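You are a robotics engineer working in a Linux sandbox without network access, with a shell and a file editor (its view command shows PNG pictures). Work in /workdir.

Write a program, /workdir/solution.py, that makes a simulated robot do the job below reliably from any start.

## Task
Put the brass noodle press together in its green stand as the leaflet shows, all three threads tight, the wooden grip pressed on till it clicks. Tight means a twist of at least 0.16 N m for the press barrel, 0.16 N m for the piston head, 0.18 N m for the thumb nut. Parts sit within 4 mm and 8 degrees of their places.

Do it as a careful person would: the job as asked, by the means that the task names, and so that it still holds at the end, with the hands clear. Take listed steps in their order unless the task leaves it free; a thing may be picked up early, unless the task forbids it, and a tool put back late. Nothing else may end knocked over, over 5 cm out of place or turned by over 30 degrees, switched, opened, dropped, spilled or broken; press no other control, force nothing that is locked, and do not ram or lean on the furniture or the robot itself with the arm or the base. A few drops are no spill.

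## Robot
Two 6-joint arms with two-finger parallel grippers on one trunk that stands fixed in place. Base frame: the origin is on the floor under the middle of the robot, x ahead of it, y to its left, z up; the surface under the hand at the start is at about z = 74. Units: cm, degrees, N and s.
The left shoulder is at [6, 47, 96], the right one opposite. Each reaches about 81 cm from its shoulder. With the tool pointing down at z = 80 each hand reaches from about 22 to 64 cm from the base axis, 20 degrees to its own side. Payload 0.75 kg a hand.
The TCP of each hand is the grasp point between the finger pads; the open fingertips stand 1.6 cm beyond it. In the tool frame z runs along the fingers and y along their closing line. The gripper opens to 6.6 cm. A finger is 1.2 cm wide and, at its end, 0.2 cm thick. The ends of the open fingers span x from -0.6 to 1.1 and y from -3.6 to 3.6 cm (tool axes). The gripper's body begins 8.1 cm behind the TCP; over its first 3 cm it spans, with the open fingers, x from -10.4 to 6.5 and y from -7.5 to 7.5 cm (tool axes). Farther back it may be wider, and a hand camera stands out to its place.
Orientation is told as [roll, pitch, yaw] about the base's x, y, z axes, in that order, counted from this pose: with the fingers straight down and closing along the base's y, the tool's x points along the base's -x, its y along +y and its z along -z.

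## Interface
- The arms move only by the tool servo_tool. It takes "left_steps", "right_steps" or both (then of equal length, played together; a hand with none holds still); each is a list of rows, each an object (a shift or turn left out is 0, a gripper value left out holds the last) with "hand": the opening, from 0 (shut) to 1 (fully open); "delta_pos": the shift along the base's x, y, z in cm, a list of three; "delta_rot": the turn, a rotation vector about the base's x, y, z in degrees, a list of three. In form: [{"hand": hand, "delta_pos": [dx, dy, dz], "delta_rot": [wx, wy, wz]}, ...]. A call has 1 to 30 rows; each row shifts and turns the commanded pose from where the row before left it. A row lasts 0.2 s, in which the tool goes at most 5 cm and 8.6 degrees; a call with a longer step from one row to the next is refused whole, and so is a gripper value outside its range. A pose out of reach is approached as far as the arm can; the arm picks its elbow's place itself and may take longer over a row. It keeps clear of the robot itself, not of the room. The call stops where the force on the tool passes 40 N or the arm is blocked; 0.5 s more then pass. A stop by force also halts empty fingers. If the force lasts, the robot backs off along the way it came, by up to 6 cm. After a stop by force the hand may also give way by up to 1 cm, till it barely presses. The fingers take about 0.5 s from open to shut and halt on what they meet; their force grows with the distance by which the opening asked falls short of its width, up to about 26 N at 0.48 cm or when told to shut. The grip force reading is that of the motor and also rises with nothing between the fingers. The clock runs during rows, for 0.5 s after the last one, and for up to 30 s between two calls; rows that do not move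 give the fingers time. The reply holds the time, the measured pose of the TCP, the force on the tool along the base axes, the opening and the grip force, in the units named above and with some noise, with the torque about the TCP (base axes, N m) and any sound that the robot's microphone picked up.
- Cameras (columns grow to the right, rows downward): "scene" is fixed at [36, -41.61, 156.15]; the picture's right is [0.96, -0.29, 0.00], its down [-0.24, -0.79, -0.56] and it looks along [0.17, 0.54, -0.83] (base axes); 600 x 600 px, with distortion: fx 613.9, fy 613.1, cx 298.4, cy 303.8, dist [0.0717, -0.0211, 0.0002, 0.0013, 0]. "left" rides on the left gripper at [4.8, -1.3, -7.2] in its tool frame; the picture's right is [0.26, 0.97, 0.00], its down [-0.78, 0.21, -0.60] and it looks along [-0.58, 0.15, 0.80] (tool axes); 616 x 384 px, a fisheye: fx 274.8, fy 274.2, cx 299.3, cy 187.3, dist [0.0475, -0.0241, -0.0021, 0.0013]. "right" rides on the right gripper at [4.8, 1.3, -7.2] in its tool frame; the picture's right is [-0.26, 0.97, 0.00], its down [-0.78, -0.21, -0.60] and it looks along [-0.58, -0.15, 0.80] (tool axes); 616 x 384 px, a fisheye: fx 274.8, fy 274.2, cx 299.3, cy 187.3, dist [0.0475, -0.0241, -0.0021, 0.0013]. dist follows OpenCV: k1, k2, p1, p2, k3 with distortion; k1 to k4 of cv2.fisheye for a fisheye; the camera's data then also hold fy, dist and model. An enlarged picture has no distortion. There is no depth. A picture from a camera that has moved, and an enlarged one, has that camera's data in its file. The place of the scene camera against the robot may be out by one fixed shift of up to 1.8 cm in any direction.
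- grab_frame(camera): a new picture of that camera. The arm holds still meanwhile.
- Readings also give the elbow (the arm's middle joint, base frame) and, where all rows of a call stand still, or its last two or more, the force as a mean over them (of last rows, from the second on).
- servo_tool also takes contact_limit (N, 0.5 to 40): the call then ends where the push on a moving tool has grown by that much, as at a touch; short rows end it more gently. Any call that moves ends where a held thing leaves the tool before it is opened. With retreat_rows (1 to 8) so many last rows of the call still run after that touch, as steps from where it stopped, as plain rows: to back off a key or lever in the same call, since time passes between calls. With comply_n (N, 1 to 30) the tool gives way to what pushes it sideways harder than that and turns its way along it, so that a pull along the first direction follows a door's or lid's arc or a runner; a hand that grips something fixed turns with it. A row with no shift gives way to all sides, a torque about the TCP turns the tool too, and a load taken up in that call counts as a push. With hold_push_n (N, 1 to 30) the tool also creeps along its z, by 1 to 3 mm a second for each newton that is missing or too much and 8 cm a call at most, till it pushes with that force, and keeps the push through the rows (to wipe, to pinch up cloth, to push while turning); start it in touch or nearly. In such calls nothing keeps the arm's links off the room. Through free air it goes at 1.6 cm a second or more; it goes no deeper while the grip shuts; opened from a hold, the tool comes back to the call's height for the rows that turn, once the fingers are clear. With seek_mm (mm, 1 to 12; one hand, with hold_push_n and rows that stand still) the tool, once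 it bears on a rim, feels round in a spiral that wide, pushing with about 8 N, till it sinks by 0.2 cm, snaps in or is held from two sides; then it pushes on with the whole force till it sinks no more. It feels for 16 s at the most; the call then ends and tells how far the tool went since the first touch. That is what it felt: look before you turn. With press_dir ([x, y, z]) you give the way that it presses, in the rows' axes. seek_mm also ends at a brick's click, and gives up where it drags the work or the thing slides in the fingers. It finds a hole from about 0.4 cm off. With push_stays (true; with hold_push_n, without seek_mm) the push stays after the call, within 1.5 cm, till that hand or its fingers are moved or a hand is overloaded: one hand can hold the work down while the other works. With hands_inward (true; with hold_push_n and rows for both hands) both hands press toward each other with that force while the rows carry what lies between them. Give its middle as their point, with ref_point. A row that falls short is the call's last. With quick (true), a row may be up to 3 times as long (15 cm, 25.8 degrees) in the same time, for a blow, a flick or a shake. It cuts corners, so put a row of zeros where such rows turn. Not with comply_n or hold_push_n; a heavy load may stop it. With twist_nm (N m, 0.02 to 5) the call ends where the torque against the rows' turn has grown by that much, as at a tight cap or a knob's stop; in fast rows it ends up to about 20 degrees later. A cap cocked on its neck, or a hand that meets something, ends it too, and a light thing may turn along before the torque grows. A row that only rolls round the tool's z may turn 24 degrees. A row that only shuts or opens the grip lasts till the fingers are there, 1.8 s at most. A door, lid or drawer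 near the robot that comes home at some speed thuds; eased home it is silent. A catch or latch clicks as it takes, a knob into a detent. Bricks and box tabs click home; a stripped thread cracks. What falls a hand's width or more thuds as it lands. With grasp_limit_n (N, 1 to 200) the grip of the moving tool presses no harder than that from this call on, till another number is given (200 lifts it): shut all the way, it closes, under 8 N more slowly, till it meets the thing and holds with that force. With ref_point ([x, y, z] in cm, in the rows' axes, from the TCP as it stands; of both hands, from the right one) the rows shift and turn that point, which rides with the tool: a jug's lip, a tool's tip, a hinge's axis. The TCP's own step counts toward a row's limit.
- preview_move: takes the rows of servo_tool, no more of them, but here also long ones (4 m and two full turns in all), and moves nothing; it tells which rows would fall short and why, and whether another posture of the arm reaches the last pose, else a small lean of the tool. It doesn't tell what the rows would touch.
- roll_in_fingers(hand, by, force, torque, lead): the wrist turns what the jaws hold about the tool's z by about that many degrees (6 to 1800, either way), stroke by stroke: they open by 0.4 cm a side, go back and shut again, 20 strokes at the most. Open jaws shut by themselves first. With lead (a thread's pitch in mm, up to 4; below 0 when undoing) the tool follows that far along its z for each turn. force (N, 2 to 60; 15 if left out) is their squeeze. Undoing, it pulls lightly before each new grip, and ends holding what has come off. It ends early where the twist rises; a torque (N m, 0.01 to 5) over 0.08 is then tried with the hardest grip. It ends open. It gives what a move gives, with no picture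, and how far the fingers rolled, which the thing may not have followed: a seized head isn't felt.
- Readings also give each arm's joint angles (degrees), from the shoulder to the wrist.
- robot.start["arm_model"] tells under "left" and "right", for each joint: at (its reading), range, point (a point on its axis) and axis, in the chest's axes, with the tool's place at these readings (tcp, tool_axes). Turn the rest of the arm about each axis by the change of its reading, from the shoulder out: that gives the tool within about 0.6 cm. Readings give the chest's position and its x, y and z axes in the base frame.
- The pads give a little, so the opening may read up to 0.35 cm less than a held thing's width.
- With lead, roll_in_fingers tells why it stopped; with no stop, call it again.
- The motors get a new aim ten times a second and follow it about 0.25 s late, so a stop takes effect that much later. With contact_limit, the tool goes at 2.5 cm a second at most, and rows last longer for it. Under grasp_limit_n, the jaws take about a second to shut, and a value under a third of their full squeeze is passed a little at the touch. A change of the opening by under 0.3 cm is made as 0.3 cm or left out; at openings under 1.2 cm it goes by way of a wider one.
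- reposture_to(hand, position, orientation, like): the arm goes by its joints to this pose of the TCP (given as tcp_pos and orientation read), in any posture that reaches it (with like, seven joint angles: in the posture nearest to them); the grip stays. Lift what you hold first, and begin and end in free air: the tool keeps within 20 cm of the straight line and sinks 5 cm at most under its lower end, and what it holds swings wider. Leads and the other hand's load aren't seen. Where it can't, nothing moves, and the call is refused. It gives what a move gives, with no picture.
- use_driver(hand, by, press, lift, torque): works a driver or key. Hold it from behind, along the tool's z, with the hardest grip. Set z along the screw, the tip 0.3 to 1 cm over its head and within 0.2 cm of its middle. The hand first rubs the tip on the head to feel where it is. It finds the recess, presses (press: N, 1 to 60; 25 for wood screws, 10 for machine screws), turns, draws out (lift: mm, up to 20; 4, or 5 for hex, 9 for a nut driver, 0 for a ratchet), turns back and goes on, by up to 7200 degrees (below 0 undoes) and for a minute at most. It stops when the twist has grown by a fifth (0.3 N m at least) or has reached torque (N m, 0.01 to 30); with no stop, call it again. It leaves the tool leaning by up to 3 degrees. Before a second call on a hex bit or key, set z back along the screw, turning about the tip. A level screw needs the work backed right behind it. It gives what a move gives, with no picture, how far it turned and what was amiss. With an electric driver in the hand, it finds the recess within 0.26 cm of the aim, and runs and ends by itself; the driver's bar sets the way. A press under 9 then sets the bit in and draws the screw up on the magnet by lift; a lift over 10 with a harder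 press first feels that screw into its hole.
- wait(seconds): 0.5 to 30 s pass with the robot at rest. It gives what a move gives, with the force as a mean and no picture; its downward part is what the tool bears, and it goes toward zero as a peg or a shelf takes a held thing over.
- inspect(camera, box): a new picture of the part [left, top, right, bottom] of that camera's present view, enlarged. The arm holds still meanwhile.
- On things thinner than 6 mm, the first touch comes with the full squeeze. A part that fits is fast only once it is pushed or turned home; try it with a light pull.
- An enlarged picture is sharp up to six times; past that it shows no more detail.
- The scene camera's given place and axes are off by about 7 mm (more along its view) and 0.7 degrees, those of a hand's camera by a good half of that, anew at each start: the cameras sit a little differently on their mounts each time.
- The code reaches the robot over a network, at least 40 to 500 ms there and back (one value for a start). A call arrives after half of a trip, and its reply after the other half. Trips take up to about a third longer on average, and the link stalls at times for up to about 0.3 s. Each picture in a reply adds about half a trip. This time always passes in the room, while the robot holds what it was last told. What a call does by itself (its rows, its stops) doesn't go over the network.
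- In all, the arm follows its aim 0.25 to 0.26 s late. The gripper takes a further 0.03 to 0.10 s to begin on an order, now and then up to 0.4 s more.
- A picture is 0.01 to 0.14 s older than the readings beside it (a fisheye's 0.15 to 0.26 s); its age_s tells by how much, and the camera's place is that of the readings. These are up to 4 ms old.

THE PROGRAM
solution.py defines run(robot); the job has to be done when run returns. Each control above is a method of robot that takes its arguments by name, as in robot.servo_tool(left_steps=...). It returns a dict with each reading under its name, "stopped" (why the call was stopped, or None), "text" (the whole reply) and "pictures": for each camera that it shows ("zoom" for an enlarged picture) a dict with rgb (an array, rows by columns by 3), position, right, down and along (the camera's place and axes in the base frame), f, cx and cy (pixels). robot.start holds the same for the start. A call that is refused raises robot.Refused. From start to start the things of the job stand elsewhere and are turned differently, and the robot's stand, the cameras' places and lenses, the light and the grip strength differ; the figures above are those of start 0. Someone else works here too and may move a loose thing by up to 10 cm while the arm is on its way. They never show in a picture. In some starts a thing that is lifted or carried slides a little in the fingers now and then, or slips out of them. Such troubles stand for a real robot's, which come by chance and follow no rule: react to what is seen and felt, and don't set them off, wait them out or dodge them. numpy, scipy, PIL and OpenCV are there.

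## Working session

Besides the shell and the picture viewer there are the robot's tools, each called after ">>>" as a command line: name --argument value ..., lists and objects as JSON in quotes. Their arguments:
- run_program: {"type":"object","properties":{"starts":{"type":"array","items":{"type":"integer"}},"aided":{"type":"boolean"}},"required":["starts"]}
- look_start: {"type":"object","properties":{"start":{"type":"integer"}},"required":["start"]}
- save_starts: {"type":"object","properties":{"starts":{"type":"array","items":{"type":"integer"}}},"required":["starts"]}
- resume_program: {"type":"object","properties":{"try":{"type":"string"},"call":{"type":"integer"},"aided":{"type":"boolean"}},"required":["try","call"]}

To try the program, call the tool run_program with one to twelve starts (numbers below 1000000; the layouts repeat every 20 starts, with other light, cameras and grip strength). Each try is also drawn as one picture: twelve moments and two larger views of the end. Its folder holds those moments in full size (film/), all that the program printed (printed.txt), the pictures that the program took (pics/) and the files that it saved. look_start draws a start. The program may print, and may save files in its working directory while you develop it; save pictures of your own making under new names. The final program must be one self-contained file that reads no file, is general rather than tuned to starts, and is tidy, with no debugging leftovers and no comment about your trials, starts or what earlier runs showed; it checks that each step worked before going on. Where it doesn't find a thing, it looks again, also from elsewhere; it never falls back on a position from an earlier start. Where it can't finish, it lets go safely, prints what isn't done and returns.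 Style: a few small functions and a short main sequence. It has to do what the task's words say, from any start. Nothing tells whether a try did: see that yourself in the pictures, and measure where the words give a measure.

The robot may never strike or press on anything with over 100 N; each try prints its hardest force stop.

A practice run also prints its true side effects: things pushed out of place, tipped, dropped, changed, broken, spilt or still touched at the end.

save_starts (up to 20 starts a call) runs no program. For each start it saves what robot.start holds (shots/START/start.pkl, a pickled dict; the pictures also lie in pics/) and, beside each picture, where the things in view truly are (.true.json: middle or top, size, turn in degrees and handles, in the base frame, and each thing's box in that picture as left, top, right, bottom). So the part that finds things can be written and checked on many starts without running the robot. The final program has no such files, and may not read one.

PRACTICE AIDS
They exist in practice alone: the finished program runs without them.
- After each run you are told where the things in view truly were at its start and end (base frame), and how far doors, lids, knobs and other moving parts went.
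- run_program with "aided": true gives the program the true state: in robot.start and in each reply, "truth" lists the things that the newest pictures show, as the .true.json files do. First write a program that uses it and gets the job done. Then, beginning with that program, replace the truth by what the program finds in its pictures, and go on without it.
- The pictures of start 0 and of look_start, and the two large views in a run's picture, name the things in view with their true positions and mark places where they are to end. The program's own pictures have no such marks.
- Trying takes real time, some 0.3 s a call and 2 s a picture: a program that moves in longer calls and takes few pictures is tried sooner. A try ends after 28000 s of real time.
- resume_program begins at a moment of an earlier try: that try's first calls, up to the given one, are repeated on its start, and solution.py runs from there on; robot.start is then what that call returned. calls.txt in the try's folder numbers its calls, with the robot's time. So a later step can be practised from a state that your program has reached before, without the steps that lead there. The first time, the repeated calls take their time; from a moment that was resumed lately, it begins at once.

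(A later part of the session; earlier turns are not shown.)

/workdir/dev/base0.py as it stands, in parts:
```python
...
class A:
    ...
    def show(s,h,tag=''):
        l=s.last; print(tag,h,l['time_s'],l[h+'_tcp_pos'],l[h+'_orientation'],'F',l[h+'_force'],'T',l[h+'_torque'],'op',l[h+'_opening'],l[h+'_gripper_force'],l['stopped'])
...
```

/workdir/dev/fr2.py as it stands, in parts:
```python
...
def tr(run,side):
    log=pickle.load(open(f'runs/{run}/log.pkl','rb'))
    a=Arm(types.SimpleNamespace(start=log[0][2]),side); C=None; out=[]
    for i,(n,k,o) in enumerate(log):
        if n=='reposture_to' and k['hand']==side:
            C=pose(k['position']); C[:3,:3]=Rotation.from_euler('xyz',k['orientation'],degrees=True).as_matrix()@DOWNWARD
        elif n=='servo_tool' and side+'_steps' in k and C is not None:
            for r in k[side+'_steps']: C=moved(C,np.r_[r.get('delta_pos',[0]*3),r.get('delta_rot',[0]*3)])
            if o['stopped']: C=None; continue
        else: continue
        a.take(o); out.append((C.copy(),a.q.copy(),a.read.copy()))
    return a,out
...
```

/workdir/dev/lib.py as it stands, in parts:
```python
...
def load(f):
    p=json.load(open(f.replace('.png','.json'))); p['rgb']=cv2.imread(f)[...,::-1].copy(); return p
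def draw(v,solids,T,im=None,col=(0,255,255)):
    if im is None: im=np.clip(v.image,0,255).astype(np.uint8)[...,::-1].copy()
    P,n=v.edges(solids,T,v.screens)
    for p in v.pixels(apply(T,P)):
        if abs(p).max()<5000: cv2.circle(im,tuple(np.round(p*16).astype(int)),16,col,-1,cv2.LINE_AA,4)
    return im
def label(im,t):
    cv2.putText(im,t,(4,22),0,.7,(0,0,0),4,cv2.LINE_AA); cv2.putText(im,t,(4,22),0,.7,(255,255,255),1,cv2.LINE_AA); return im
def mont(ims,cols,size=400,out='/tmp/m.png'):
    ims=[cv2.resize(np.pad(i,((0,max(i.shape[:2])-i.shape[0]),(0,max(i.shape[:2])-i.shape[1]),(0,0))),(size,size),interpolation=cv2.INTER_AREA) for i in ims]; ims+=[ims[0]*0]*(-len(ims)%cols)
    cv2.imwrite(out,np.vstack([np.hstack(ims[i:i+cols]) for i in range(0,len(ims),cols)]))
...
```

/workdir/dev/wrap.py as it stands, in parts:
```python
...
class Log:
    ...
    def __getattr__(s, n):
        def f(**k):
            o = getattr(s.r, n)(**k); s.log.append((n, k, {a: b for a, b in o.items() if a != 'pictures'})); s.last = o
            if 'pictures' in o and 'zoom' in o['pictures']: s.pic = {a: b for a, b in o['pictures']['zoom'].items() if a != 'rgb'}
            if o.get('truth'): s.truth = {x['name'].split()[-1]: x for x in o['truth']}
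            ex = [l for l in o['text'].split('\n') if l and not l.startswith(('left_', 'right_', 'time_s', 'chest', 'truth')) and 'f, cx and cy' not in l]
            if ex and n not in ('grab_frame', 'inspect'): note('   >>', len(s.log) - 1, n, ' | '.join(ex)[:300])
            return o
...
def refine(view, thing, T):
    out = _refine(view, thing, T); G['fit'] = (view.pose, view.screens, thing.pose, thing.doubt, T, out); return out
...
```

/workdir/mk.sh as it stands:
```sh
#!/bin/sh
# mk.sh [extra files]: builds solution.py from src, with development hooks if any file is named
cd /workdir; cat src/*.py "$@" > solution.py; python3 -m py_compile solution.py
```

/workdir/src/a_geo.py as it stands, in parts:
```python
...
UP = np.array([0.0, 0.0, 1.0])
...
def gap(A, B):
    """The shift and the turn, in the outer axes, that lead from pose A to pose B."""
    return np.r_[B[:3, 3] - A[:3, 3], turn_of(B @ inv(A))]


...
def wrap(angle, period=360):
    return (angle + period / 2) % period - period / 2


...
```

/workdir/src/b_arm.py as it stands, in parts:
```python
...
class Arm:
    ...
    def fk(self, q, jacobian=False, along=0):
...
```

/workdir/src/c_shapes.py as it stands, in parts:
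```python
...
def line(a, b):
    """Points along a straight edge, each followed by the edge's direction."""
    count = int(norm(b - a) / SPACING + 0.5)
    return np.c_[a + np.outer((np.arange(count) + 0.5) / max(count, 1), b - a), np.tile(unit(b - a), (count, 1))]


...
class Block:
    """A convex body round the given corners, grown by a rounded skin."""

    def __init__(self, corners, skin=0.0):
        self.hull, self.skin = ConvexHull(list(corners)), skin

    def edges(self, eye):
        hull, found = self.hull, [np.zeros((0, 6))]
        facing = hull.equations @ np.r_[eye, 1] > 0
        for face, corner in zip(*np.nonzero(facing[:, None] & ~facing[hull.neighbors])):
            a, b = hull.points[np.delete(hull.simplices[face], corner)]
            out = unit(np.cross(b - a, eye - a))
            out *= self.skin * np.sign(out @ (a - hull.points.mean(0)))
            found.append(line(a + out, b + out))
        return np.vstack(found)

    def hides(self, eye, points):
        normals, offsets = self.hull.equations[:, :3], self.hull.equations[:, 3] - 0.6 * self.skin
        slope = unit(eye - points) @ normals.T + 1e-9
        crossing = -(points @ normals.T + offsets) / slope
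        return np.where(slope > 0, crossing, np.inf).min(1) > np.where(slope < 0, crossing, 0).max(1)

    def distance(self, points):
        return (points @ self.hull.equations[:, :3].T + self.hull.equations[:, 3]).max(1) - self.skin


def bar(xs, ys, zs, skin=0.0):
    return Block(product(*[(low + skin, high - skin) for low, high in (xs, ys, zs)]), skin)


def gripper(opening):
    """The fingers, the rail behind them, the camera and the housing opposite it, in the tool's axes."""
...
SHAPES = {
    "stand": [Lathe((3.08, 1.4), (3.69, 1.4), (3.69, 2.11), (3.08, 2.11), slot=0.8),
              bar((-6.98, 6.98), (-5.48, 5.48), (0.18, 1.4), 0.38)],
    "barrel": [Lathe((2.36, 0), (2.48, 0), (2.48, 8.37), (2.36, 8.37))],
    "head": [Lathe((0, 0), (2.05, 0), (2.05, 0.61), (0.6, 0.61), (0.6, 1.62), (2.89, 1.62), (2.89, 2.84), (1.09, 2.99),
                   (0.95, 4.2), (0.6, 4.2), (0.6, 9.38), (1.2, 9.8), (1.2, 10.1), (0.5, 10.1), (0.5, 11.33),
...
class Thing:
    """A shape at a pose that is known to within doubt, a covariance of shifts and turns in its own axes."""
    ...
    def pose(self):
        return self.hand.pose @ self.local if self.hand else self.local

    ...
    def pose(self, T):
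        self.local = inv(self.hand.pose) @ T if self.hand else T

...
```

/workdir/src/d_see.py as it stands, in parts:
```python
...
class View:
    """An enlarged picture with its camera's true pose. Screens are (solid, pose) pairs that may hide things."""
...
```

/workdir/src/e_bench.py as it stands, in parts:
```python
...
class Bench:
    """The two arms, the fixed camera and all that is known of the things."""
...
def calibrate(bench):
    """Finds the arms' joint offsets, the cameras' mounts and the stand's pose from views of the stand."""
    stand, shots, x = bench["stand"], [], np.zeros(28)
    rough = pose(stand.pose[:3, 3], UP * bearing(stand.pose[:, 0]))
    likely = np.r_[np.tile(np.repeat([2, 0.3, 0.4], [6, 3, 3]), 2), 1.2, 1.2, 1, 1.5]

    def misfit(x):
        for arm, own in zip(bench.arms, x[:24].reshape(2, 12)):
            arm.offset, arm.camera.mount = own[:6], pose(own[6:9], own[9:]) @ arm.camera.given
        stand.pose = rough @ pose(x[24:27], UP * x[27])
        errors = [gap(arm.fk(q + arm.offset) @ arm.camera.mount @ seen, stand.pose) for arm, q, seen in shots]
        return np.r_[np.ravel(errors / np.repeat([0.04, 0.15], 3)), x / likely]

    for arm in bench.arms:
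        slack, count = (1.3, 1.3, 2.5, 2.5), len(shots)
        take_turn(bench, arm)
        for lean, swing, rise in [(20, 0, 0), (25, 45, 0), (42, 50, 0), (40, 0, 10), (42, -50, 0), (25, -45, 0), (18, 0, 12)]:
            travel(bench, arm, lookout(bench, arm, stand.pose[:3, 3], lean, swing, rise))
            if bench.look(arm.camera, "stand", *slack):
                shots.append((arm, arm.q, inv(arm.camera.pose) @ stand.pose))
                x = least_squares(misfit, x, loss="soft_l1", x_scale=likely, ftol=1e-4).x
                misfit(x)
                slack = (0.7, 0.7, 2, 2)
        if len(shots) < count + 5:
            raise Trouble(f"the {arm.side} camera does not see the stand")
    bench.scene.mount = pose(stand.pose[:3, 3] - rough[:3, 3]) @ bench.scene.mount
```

View /tmp/m.png

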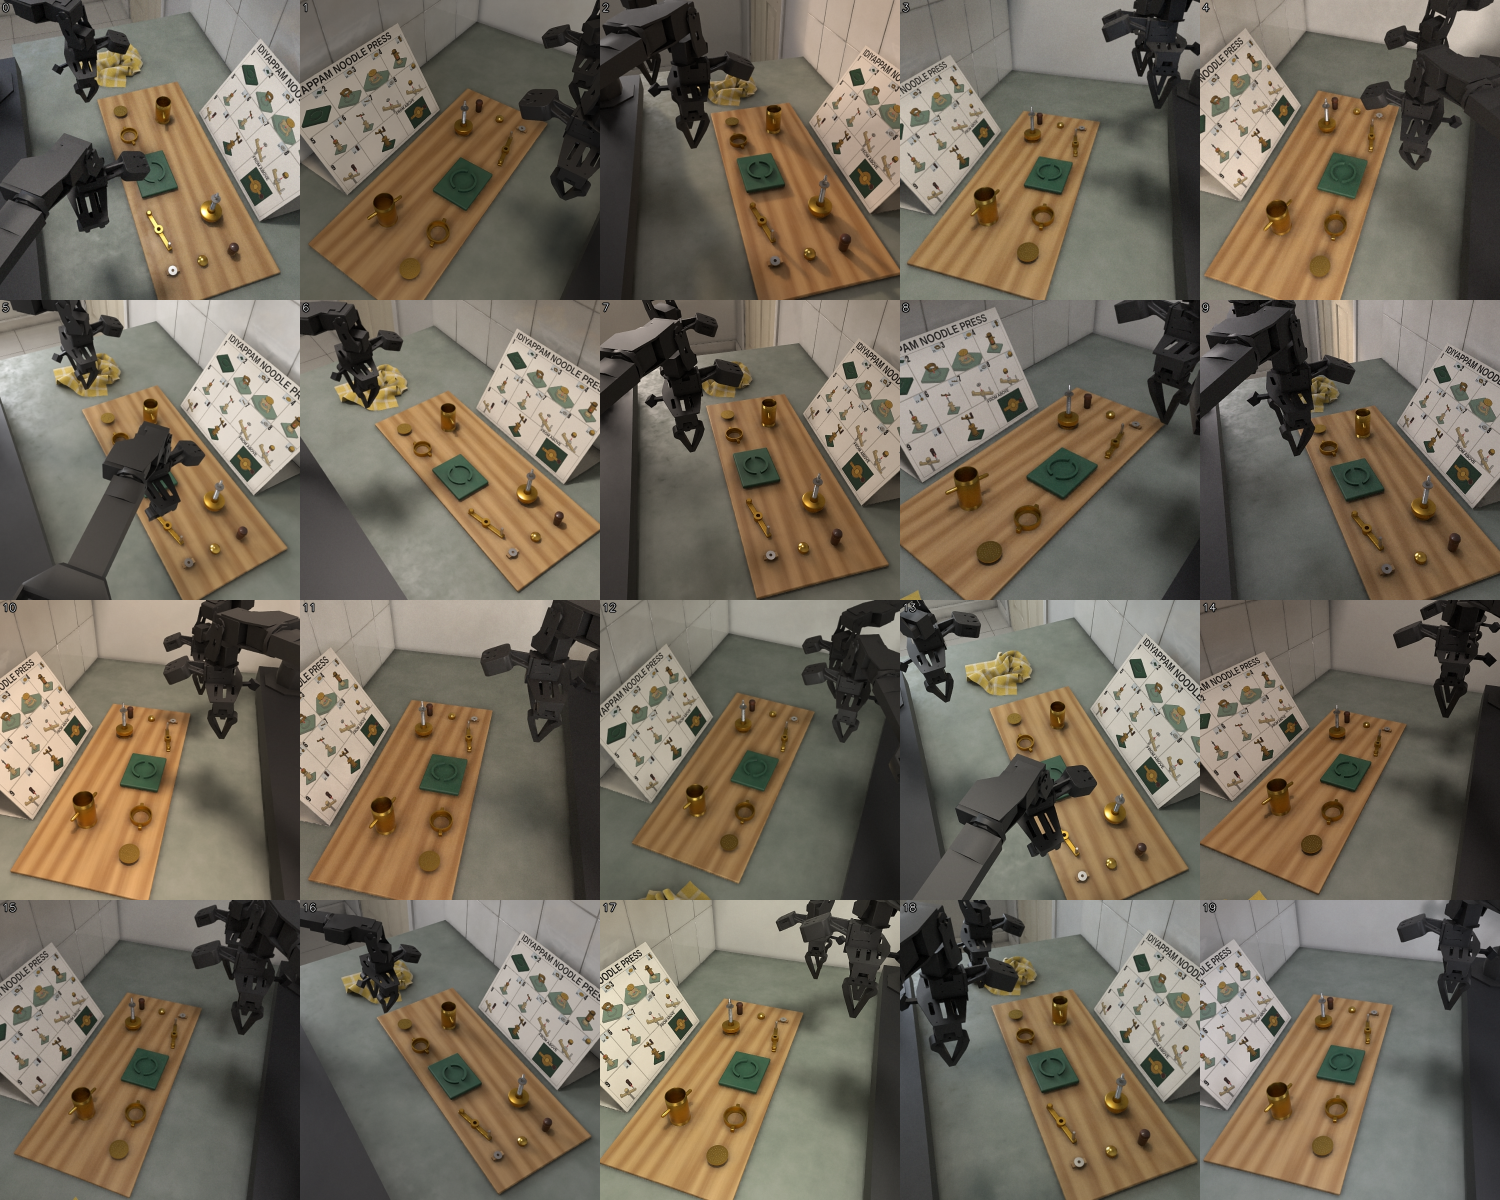

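```bash
cd /workdir && ls runs/029_start10/pics | grep png | tr '\n' ' '; head -12 runs/029_start10/calls.txt
```

```text
000_left.png 000_right.png 000_scene.png 004_zoom.png 005_zoom.png 008_zoom.png 010_zoom.png 013_zoom.png 015_zoom.png 018_zoom.png 020_zoom.png 023_zoom.png 027_zoom.png 029_zoom.png 032_zoom.png 034_zoom.png 037_zoom.png 039_zoom.png 042_zoom.png 044_zoom.png 045_zoom.png 047_zoom.png 048_zoom.png 049_zoom.png 050_zoom.png 051_zoom.png 052_zoom.png 1 2.5 s servo_tool
2 5.0 s servo_tool
3 5.2 s inspect
4 5.6 s inspect
5 10.1 s servo_tool
6 10.3 s inspect
7 13.3 s servo_tool
8 13.5 s inspect
9 15.9 s servo_tool
10 16.2 s inspect
11 19.8 s servo_tool
12 20.1 s inspect
```

```bash
cd /workdir && cat > dev/show.py <<'E'
exec(open('/workdir/dev/lib.py').read())
_o={}
def pic_of(run,pic):
    if run not in _o:
        _o[run]={}
        for f in sorted(glob.glob(run+'/pics/*_zoom.json')):
            j=json.load(open(f)); _o[run][(*j['position'],j['cx'],j['cy'],j['age_s'])]=f[:-4]+'png'
    return _o[run][(*map(float,pic['position']),pic['cx'],pic['cy'],pic['age_s'])]
def view_of(run,L):
    p=dict(L['pic']); p['rgb']=cv2.imread(pic_of(run,p))[...,::-1].copy()
    sc=[(f,L['hand']) for f in gripper(L['opening'])[:2]] if L['hand'] is not None else []
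    return View(p,L['view'],sc+[(s,T) for n,T in L['others'].items() for s in SHAPES[n]])
def looks(pat):
    out=[]
    for run in sorted(glob.glob('/workdir/runs/'+pat+'*')):
        if os.path.exists(run+'/looks.pkl'): out+=[dict(L,run=run) for L in pickle.load(open(run+'/looks.pkl','rb'))]
    return out
if __name__=='__main__' and 'show' in sys.argv[0]:
    a,b=int(sys.argv[2]),int(sys.argv[3]); ims=[]
    for L in looks(sys.argv[1]):
        if a<=L['call']<=b:
            v=view_of(L['run'],L); ims.append(label(draw(v,SHAPES[L['name']],L['T']),f"{L['call']} {L['name']} {L['match']:.2f}"))
    cols=int(sys.argv[4]) if len(sys.argv)>4 else 4
    mont(ims,cols,int(sys.argv[5]) if len(sys.argv)>5 else 400)
E
python3 dev/show.py 029 20 100 3 520
```

```text
(no output)
```

View /tmp/m.png

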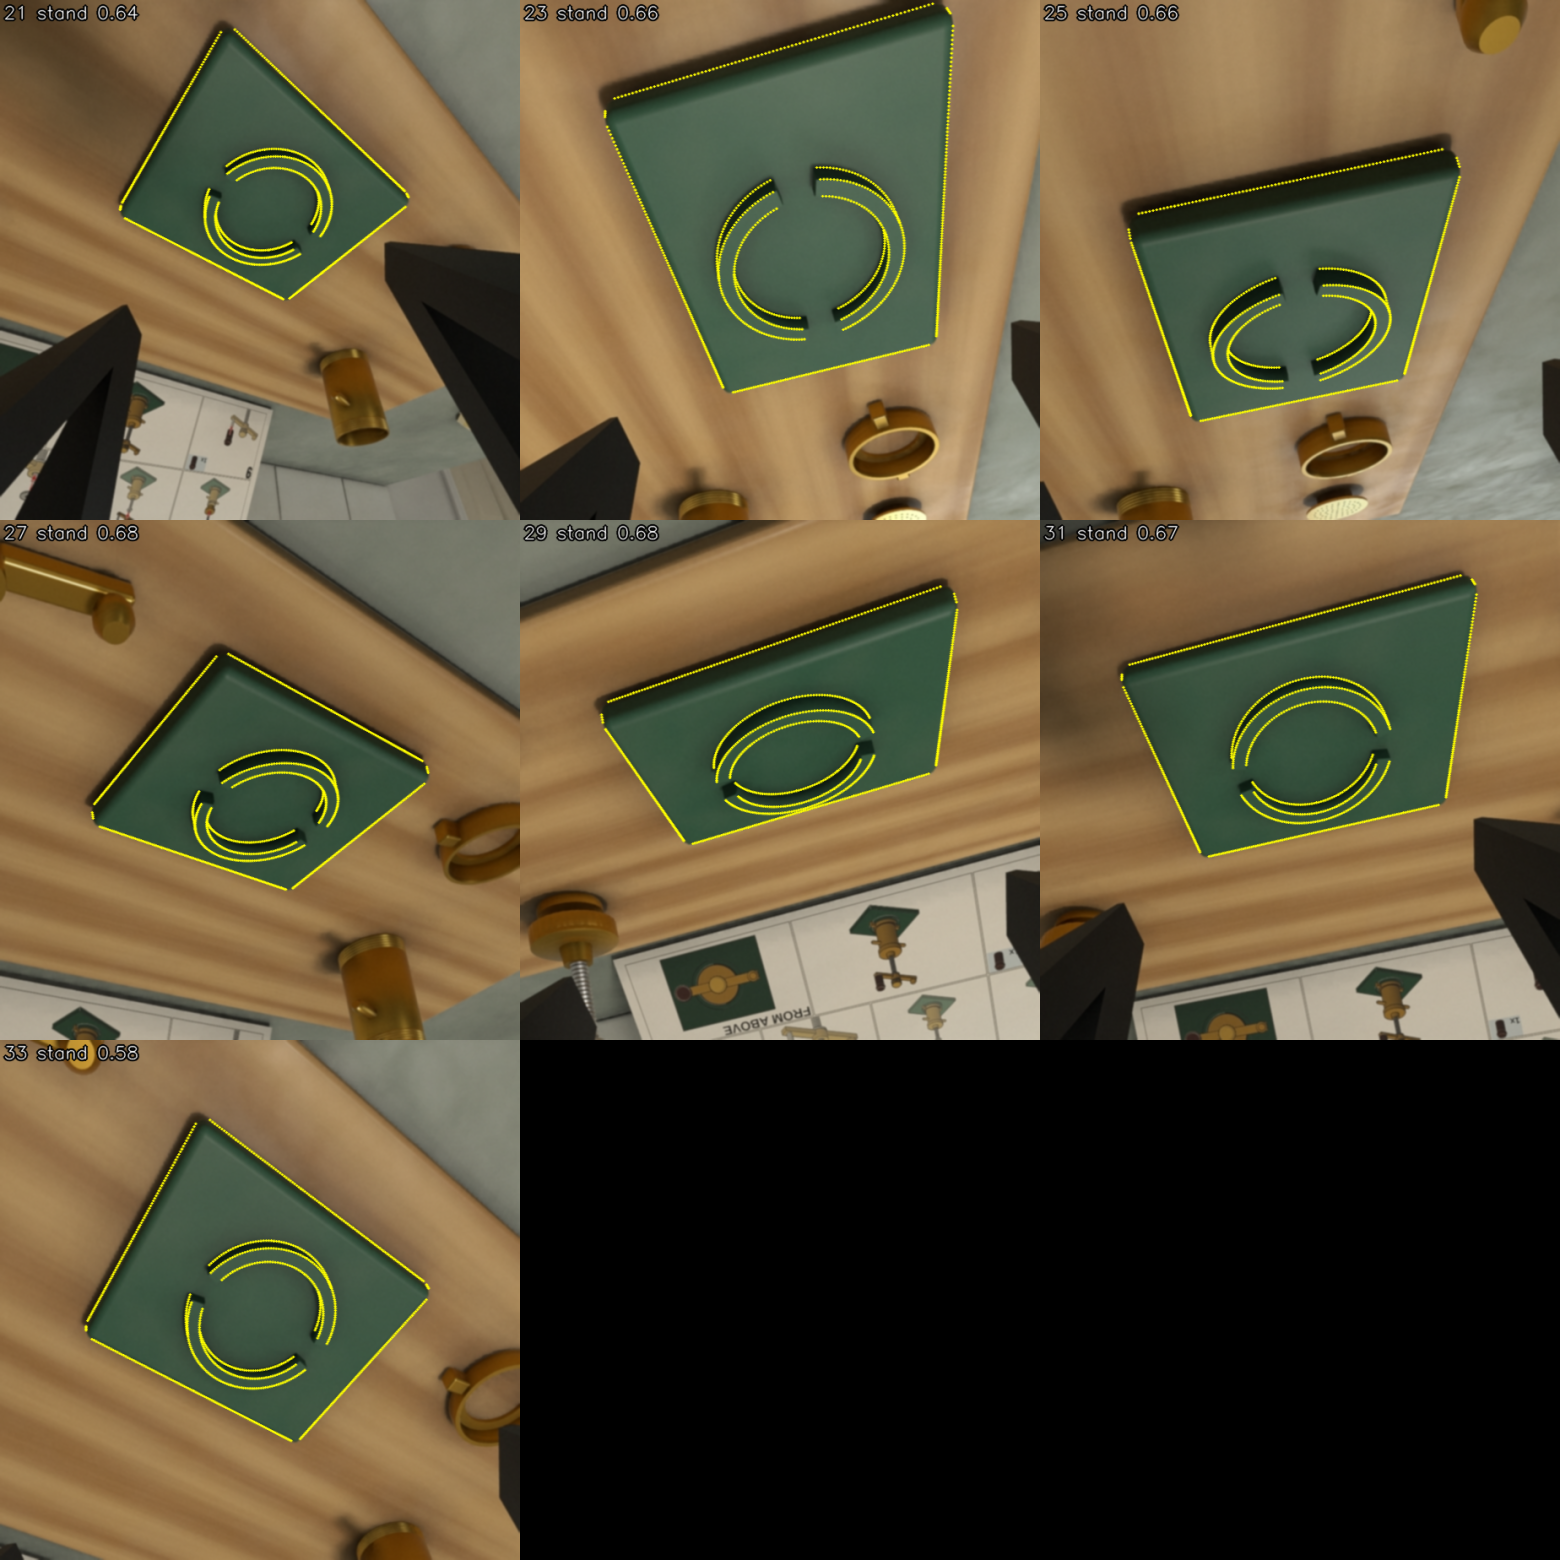

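```bash
cd /workdir && cat > dev/t5.py <<'E'
exec(open('/workdir/dev/show.py').read())
def cal(run,Ls,Ts,verbose=True):
    r=types.SimpleNamespace(start=dict(pickle.load(open(run+'/log.pkl','rb'))[0][2],pictures={c:load(f'{run}/pics/000_{c}.png') for c in('left','right','scene')}))
    b=Bench(r); A={a.side:a for a in b.arms}; shots=[(A[L['cam']],L['q'],inv(L['view'])@T) for L,T in zip(Ls,Ts)]
    likely=np.r_[np.tile(np.repeat([2.5,0.4,0.4],[6,3,3]),2),1.2,1.2,1,1.5]
    def errs(x):
        for arm,own in zip(b.arms,x[:24].reshape(2,12)): arm.offset,arm.camera.mount=own[:6],pose(own[6:9],own[9:])@arm.camera.given
        S=TP['stand']@pose(x[24:27],UP*x[27])
        return np.array([gap(arm.fk(q+arm.offset)@arm.camera.mount@seen,S) for arm,q,seen in shots])
    f=lambda x:np.r_[np.ravel(errs(x)/np.repeat([.04,.15],3)),x/likely]
    x=least_squares(f,np.zeros(28),x_scale=likely,max_nfev=6).x; E=errs(x)
    if verbose: print(' rms',np.sqrt((E**2).mean(0)).round(3),'\n  L',x[:12],'\n  R',x[12:24],x[24:])
    return b,x,E
if 't5' in sys.argv[0]:
  Ls=[L for L in looks(sys.argv[1]) if L['name']=='stand' and not L['cal']]
  class Top(Block):
    def edges(s,eye):
        e=Block.edges(s,eye); return e[e[:,2]>0.7]
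  for variant in (0,1):
    if variant: SHAPES['stand'][1].__class__=Top
    Ts=[]
    for L in Ls:
        th=Thing('stand',L['T'],.5,.5,2,2); Ts.append(refine(view_of(L['run'],L),th,L['T'])[0])
    b,x,E=cal(Ls[0]['run'],Ls,Ts); print(E)
E
python3 dev/t5.py 029
```

```text
 rms [0.03 0.03 0.06 0.16 0.08 0.1 ] 
  L [-1.94 -0.14  0.01  5.09 -0.06 -0.84  0.05  0.28  0.74  0.51  0.08  0.02] 
  R [ 0.24 -0.18  0.54 -1.15 -1.72 -2.89  0.04 -0.62  0.19 -0.09 -0.07 -0.07] [ 0.16  0.4  -0.01  0.08]
[[-0.05  0.05  0.05  0.17  0.08  0.11]
 [ 0.   -0.01 -0.01 -0.02  0.05 -0.07]
 [ 0.05 -0.   -0.01 -0.07 -0.1  -0.15]
 [ 0.    0.02  0.07  0.02  0.06 -0.1 ]
 [ 0.04 -0.03 -0.01 -0.05 -0.01 -0.01]
 [-0.02 -0.01  0.01  0.    0.    0.04]
 [-0.02  0.   -0.08 -0.01  0.02  0.05]
 [ 0.01  0.04 -0.01  0.31 -0.09  0.15]
 [ 0.02 -0.05  0.04 -0.11 -0.02  0.04]
 [-0.04  0.02  0.01 -0.   -0.1   0.02]
 [-0.01 -0.05  0.03 -0.05  0.16 -0.03]
 [-0.01 -0.01  0.02  0.07  0.12 -0.13]
 [-0.03  0.04  0.04 -0.12  0.09 -0.1 ]
 [ 0.06 -0.   -0.15  0.45 -0.    0.18]]
 rms [0.03 0.03 0.03 0.09 0.09 0.06] 
  L [-1.92 -0.04 -0.07  5.09 -0.05 -0.81  0.12  0.28  0.87  0.49  0.16  0.02] 
  R [ 0.25 -0.14  0.48 -1.16 -1.67 -2.87  0.12 -0.61  0.3  -0.04  0.08 -0.07] [ 0.19  0.39 -0.24  0.1 ]
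[[-0.03  0.05  0.05  0.18  0.09  0.07]
 [ 0.03 -0.01 -0.02 -0.06 -0.06 -0.02]
 [ 0.05 -0.01 -0.03 -0.09 -0.15 -0.15]
 [-0.02  0.04  0.05 -0.05 -0.02 -0.04]
 [ 0.04 -0.03 -0.03 -0.11 -0.03  0.01]
 [-0.02 -0.04 -0.01 -0.04 -0.06  0.03]
 [-0.04  0.01 -0.01  0.13  0.16 -0.01]
 [-0.04  0.01  0.04  0.01  0.08  0.01]
 [ 0.03 -0.   -0.01  0.07  0.02  0.07]
 [-0.03  0.04 -0.03  0.06 -0.13  0.08]
 [-0.02 -0.04  0.04  0.1   0.07 -0.  ]
 [ 0.   -0.02 -0.03  0.1   0.01 -0.04]
 [ 0.03  0.03 -0.01 -0.04 -0.07 -0.02]
 [ 0.01 -0.02 -0.   -0.05  0.1   0.01]]
```

```bash
cd /workdir && python3 - <<'E'
s=open('src/c_shapes.py').read()
s=s.replace('''    """A convex body round the given corners, grown by a rounded skin."""

    def __init__(self, corners, skin=0.0):
        self.hull, self.skin = ConvexHull(list(corners)), skin
''','''    """A convex body round the given corners, grown by a rounded skin. Edges under shade are lost in its shadow."""

    def __init__(self, corners, skin=0.0, shade=-np.inf):
        self.hull, self.skin, self.shade = ConvexHull(list(corners)), skin, shade
''').replace('''            found.append(line(a + out, b + out))
        return np.vstack(found)
''','''            found.append(line(a + out, b + out))
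        found = np.vstack(found)
        return found[found[:, 2] > self.shade]
''').replace('''def bar(xs, ys, zs, skin=0.0):
    return Block(product(*[(low + skin, high - skin) for low, high in (xs, ys, zs)]), skin)''','''def bar(xs, ys, zs, skin=0.0, shade=-np.inf):
    return Block(product(*[(low + skin, high - skin) for low, high in (xs, ys, zs)]), skin, shade)''').replace("(0.18, 1.4), 0.38)]","(0.18, 1.4), 0.38, 0.7)]")
open('src/c_shapes.py','w').write(s)
s=open('src/e_bench.py').read()
s=s.replace('x_scale=likely, ftol=1e-4)','x_scale=likely, max_nfev=5)').replace("np.repeat([2, 0.3, 0.4], [6, 3, 3])","np.repeat([2.5, 0.4, 0.4], [6, 3, 3])")
open('src/e_bench.py','w').write(s)
s=open('dev/wrap.py').read()
s=s.replace("and 'f, cx and cy' not in l]","and 'f, cx and cy' not in l and 'joints allow' not in l]")
open('dev/wrap.py','w').write(s)
E
./mk.sh dev/wrap.py
```

```text
(no output)
```

>>> run_program --starts '[11]' --aided true

```text
start 11: the program ran to its end; ended at 46 s after 29 calls; force stops 1, the hardest at 50 N; side effects: none; picture: runs/030_start11/film.png
truly, at the start (base frame, cm): lugged ring middle [48.1, 20.0, 75.6], turned -80.0 degrees; noodle disc middle [48.1, 31.0, 76.0], turned -90.0 degrees; press crank middle [47.1, -13.2, 76.7], turned -78.0 degrees; steel washer middle [47.1, -24.0, 75.8], turned -90.0 degrees; press barrel middle [61.1, 24.0, 79.1], turned -105.0 degrees; piston head middle [62.1, -13.0, 81.3], turned -90.0 degrees; thumb nut middle [55.1, -24.0, 75.8], turned -90.0 degrees; crank grip middle [63.1, -24.0, 77.1], turned -90.0 degrees; press stand middle [51.1, 4.0, 75.9], turned -90.0 degrees; press board middle [57.1, 4.0, 74.9], turned -90.0 degrees
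truly, at the end (base frame, cm): lugged ring middle [48.1, 20.0, 75.6], turned -80.0 degrees; noodle disc middle [48.1, 31.0, 76.0], turned -90.0 degrees; press crank middle [47.1, -13.2, 76.7], turned -78.0 degrees; steel washer middle [47.1, -24.0, 75.8], turned -90.0 degrees; press barrel middle [61.1, 24.0, 79.1], turned -105.0 degrees; piston head middle [62.1, -13.0, 81.3], turned -90.0 degrees; thumb nut middle [55.1, -24.0, 75.8], turned -90.0 degrees; crank grip middle [63.1, -24.0, 77.1], turned -90.0 degrees; press stand middle [51.1, 4.0, 75.9], turned -90.0 degrees; press board middle [57.1, 4.0, 74.9], turned -90.0 degrees; noodle press leaflet middle [84.6, 5.4, 87.3], turned -90.0 degrees; yellow napkin middle [52.6, 56.5, 75.6], its own corners [[56.6, 60.0, 74.1], [61.0, 49.7, 75.0], [53.2, 43.6, 74.1], [39.3, 67.3, 74.1]], 34% lying open
the right arm was stopped: stopped in row 4 (right hand): the force on the tool passed its limit at 50 N (the readings are from after the stop); the commanded pose is now the measured one. Not done: ring, disc, barrel, head, crank, washer, nut, grip
calls 30 real 47
```

```bash
cd /workdir && tail -12 runs/030_start11/notes.txt | cut -c1-250; python3 - <<'E'
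import pickle,numpy as np
L=pickle.load(open('/workdir/runs/030_start11/log.pkl','rb'))
for i,(n,k,o) in enumerate(L):
    if n=='servo_tool' and i>18: print(i,len(k.get('right_steps',[])),o['right_tcp_pos'],o['right_orientation'],o['right_joint angles'],o['right_force'])
print(np.round([r['delta_pos']+r['delta_rot'] for r in L[-1][1]['right_steps']],1))
E
```

```text
  look 12 left stand  True m=0.54 moved [-0.66 -0.44 -1.1   0.57 -0.13 -0.77] sd [0.05 0.05 0.05] ERR [ 0.57  0.9   0.05 -1.33  0.58  0.  ]
  look 14 left stand  True m=0.56 moved [ 0.6   0.05  0.   -0.16 -1.29 -0.34] sd [0.02 0.   0.01] ERR [ 2.28  0.77  0.72 -0.6   1.3   0.  ]
  look 16 left stand  True m=0.57 moved [ 0.06  0.   -0.1   0.4   0.45  0.2 ] sd [0.01 0.   0.01] ERR [ 2.1   0.17 -0.9   0.31  0.6   0.  ]
  look 18 left stand  True m=0.54 moved [-0.01 -0.03  0.   -0.15 -0.09  0.16] sd [0.02 0.03 0.05] ERR [ 1.96  0.28 -0.35  0.13  0.18  0.  ]
  look 21 right stand  True m=0.66 moved [-1.22  0.29  0.39 -1.56 -1.72  0.1 ] sd [0.02 0.02 0.03] ERR [ 0.42  0.35 -0.03  0.14  2.32  0.  ]
  look 23 right stand  True m=0.63 moved [-1.28 -0.29 -0.1  -2.48 -1.16 -0.52] sd [0.01 0.   0.01] ERR [ 0.32 -0.25 -0.52 -0.52  2.73  0.  ]
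   >> 24 servo_tool right hand out of reach, approached as far as the arm can: row 6 (row 6: joint 2 at its end (1 is at the shoulder); short by 1.6 cm and 6.0 degrees)
  look 26 right stand  True m=0.36 moved [ 0.08 -0.14 -1.13  2.1  -2.25 -2.39] sd [0.03 0.01 0.02] ERR [ 1.43 -0.37 -1.51 -2.58  3.08  0.  ]
   >> 27 servo_tool right hand out of reach, approached as far as the arm can: row 1 (row 1: joint 2 at its end (1 is at the shoulder); short by 1.1 cm and 2.0 degrees)
   >> 28 servo_tool right hand out of reach, approached as far as the arm can: row 1 (row 1: joint 2 at its end (1 is at the shoulder); short by 4.3 cm and 4.0 degrees)
   >> 29 servo_tool stops so far: 1, the hardest at 50 N | stopped in row 4 (right hand): the force on the tool passed its limit at 50 N (the readings are from after the stop); the commanded pose is now the measured one
calibrate TROUBLE the right arm was stopped: stopped in row 4 (right hand): the force on the tool passed its limit at 50 N (the readings are from after the stop); the commanded pose is now the measured one call 29
19 0 [25.13, -32.37, 96.75] [-0.6, -4.8, 40.3] [37.8, -22.8, 0.0, 130.9, -0.5, 67.1, -2.3] [-0.9, -1.6, 0.1]
20 18 [48.64, -1.76, 90.6] [0.0, -19.4, 47.3] [46.6, 46.0, 0.0, 50.0, 0.2, 64.7, -0.7] [-13.1, -14.8, -1.6]
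22 10 [52.78, -5.02, 88.64] [4.1, -23.4, 91.9] [35.1, 62.6, 0.0, 22.8, 21.8, 85.2, -57.6] [-17.7, -11.3, -0.7]
24 30 [44.73, -11.71, 82.9] [34.4, -2.6, 85.8] [34.0, 70.4, 0.0, 21.7, 24.3, 113.0, -48.1] [7.0, 5.6, -0.1]
25 2 [44.63, -11.93, 83.18] [36.1, -2.4, 84.3] [33.5, 70.7, 0.0, 21.1, 25.8, 114.2, -46.4] [-14.6, -10.0, 2.2]
27 30 [44.86, -12.0, 84.08] [35.4, -2.8, 85.4] [33.5, 71.3, 0.0, 18.0, 25.6, 116.2, -46.6] [-8.7, -4.8, 2.5]
28 30 [44.79, -12.18, 83.82] [35.5, -2.3, 85.6] [33.5, 71.3, 0.0, 18.5, 25.2, 116.2, -46.9] [9.6, 6.2, -2.9]
29 30 [44.71, -12.69, 79.43] [35.5, -9.8, 79.8] [30.8, 61.9, 0.0, 46.4, 29.1, 94.5, -55.8] [-16.7, -9.9, 2.4]
[[-0.1 -0.6 -4.7  2.5 -0.6 -3.4]
 [-0.1 -0.6 -4.7  2.5 -0.6 -3.4]
 [-0.1 -0.6 -4.7  2.5 -0.6 -3.4]
 [-0.1 -0.6 -4.7  2.5 -0.6 -3.4]
 [ 3.4  1.9  1.6  1.8 -7.9 -1.1]
 [ 3.4  1.9  1.6  1.8 -7.9 -1.1]
 [ 3.4  1.9  1.6  1.8 -7.9 -1.1]
 [ 3.4  1.9  1.6  1.8 -7.9 -1.1]
 [ 3.4  1.9  1.6  1.8 -7.9 -1.1]
 [ 3.4  1.9  1.6  1.8 -7.9 -1.1]
 [ 3.4  1.9  1.6  1.8 -7.9 -1.1]
 [ 3.4  1.9  1.6  1.8 -7.9 -1.1]
 [ 3.4  1.9  1.6  1.8 -7.9 -1.1]
 [ 3.4  1.9  1.6  1.8 -7.9 -1.1]
 [-3.3 -1.5  3.1 -3.7 -0.6  0.3]
 [-3.3 -1.5  3.1 -3.7 -0.6  0.3]
 [-3.3 -1.5  3.1 -3.7 -0.6  0.3]
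 [-3.3 -1.5  3.1 -3.7 -0.6  0.3]
 [-3.3 -1.5  3.1 -3.7 -0.6  0.3]
 [-3.3 -1.5  3.1 -3.7 -0.6  0.3]
 [-3.3 -1.5  3.1 -3.7 -0.6  0.3]
 [-3.3 -1.5  3.1 -3.7 -0.6  0.3]
 [-3.3 -1.5  3.1 -3.7 -0.6  0.3]
 [-3.3 -1.5  3.1 -3.7 -0.6  0.3]
 [-3.3 -1.5  3.1 -3.7 -0.6  0.3]
 [-3.3 -1.5  3.1 -3.7 -0.6  0.3]
 [-3.3 -1.5  3.1 -3.7 -0.6  0.3]
 [-3.3 -1.5  3.1 -3.7 -0.6  0.3]
 [-3.3 -1.5  3.1 -3.7 -0.6  0.3]
 [-3.3 -1.5  3.1 -3.7 -0.6  0.3]]
```

View /workdir/runs/030_start11/film.png

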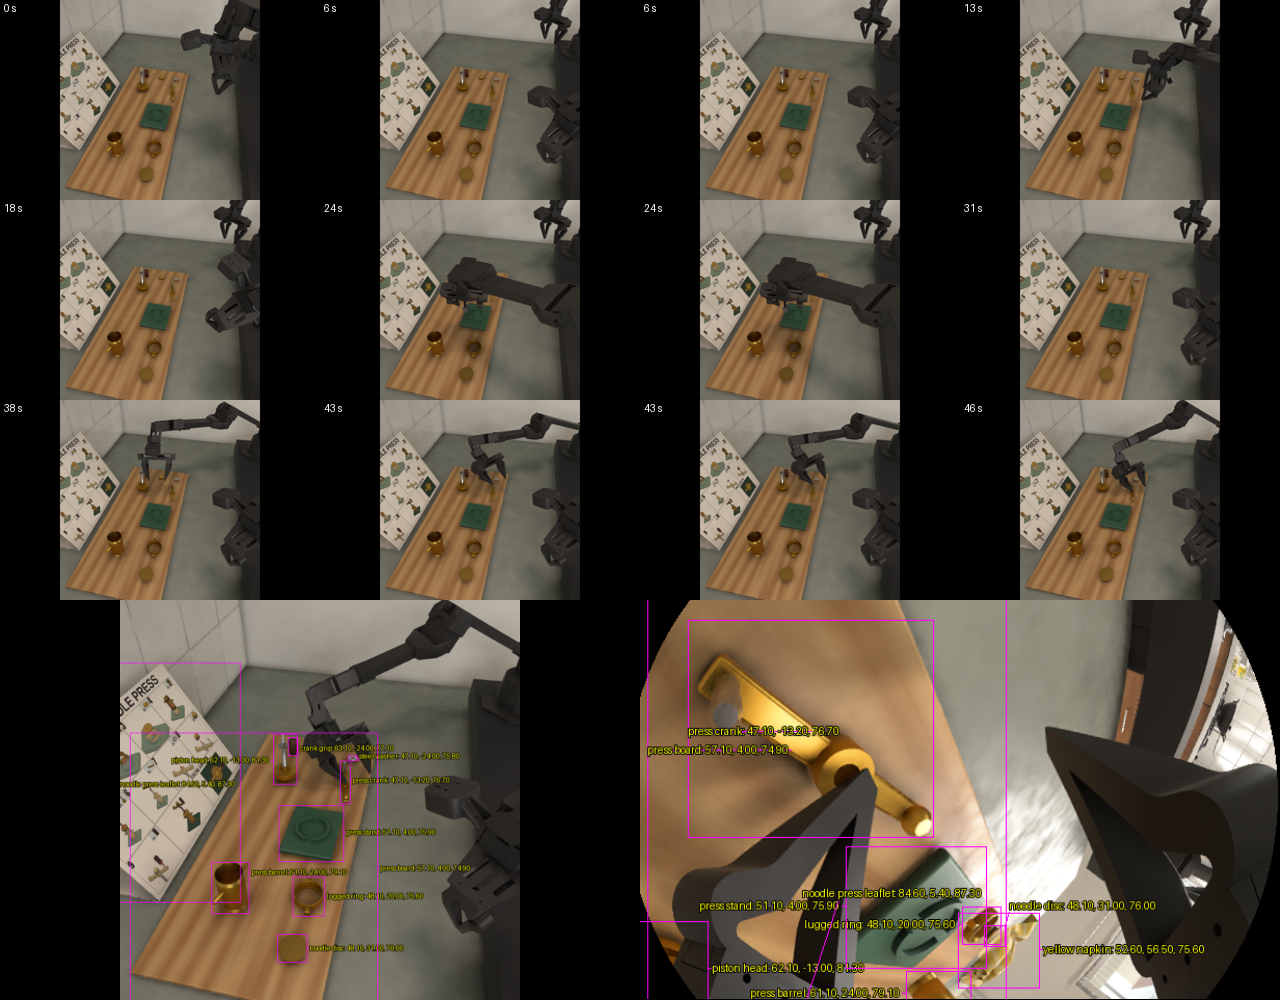

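```bash
cd /workdir && head -8 runs/030_start11/notes.txt | cut -c1-200; python3 dev/show.py 030 0 100 4 400;  python3 dev/t5.py 030
```

```text
calibrate [''] call 4 t=None
  look 6 left stand  True m=0.52 moved [-1.1  -0.27 -2.45  2.35  3.08 -2.33] sd [0.02 0.03 0.04] ERR [-0.63  1.71 -1.27 -2.76  3.66  0.  ]
  look 8 left stand  True m=0.58 moved [1.36 0.7  0.11 1.45 0.89 0.83] sd [0.01 0.02 0.02] ERR [1.82 2.46 1.08 0.28 1.7  0.  ]
  look 10 left stand  True m=0.57 moved [0.96 1.07 0.07 1.82 0.46 1.58] sd [0.01 0.03 0.02] ERR [1.73 2.68 1.05 1.07 1.87 0.  ]
  look 12 left stand  True m=0.54 moved [-0.66 -0.44 -1.1   0.57 -0.13 -0.77] sd [0.05 0.05 0.05] ERR [ 0.57  0.9   0.05 -1.33  0.58  0.  ]
  look 14 left stand  True m=0.56 moved [ 0.6   0.05  0.   -0.16 -1.29 -0.34] sd [0.02 0.   0.01] ERR [ 2.28  0.77  0.72 -0.6   1.3   0.  ]
  look 16 left stand  True m=0.57 moved [ 0.06  0.   -0.1   0.4   0.45  0.2 ] sd [0.01 0.   0.01] ERR [ 2.1   0.17 -0.9   0.31  0.6   0.  ]
  look 18 left stand  True m=0.54 moved [-0.01 -0.03  0.   -0.15 -0.09  0.16] sd [0.02 0.03 0.05] ERR [ 1.96  0.28 -0.35  0.13  0.18  0.  ]
 rms [0.05 0.06 0.05 0.82 0.38 0.17] 
  L [ 3.04  0.67 -0.91 -1.16 -3.51  3.05 -0.13 -0.11 -0.02 -0.08 -0.13 -0.08] 
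  R [-1.9  -4.78  5.25  1.37  0.16  1.24  1.35  0.4   1.69  0.13 -0.28  0.03] [ 2.17 -0.44 -0.31 -3.15]
[[-0.03  0.    0.06  0.2   0.06  0.  ]
 [-0.02 -0.02  0.01  0.03  0.1  -0.03]
 [-0.    0.05  0.01 -0.09  0.13  0.04]
 [ 0.12 -0.06 -0.01 -0.15 -0.13 -0.07]
 [ 0.01  0.05 -0.07  0.07  0.27  0.09]
 [-0.06 -0.01  0.03 -0.21  0.06 -0.17]
 [-0.02  0.02 -0.    0.13  0.12 -0.15]
 [ 0.04 -0.07 -0.    0.74  0.22 -0.02]
 [-0.01 -0.07 -0.1   1.69 -0.9  -0.11]
 [-0.02  0.11  0.08 -1.78  0.69  0.45]]
 rms [0.05 0.06 0.05 0.82 0.38 0.17] 
  L [ 3.04  0.67 -0.91 -1.16 -3.51  3.05 -0.13 -0.11 -0.02 -0.08 -0.13 -0.08] 
  R [-1.9  -4.78  5.25  1.37  0.16  1.24  1.35  0.4   1.69  0.13 -0.28  0.03] [ 2.17 -0.44 -0.31 -3.15]
[[-0.03  0.    0.06  0.2   0.06  0.  ]
 [-0.02 -0.02  0.01  0.03  0.1  -0.03]
 [-0.    0.05  0.01 -0.09  0.13  0.04]
 [ 0.12 -0.06 -0.01 -0.15 -0.13 -0.07]
 [ 0.01  0.05 -0.07  0.07  0.27  0.09]
 [-0.06 -0.01  0.03 -0.21  0.06 -0.17]
 [-0.02  0.02 -0.    0.13  0.12 -0.15]
 [ 0.04 -0.07 -0.    0.74  0.22 -0.02]
 [-0.01 -0.07 -0.1   1.69 -0.9  -0.11]
 [-0.02  0.11  0.08 -1.78  0.69  0.45]]
```

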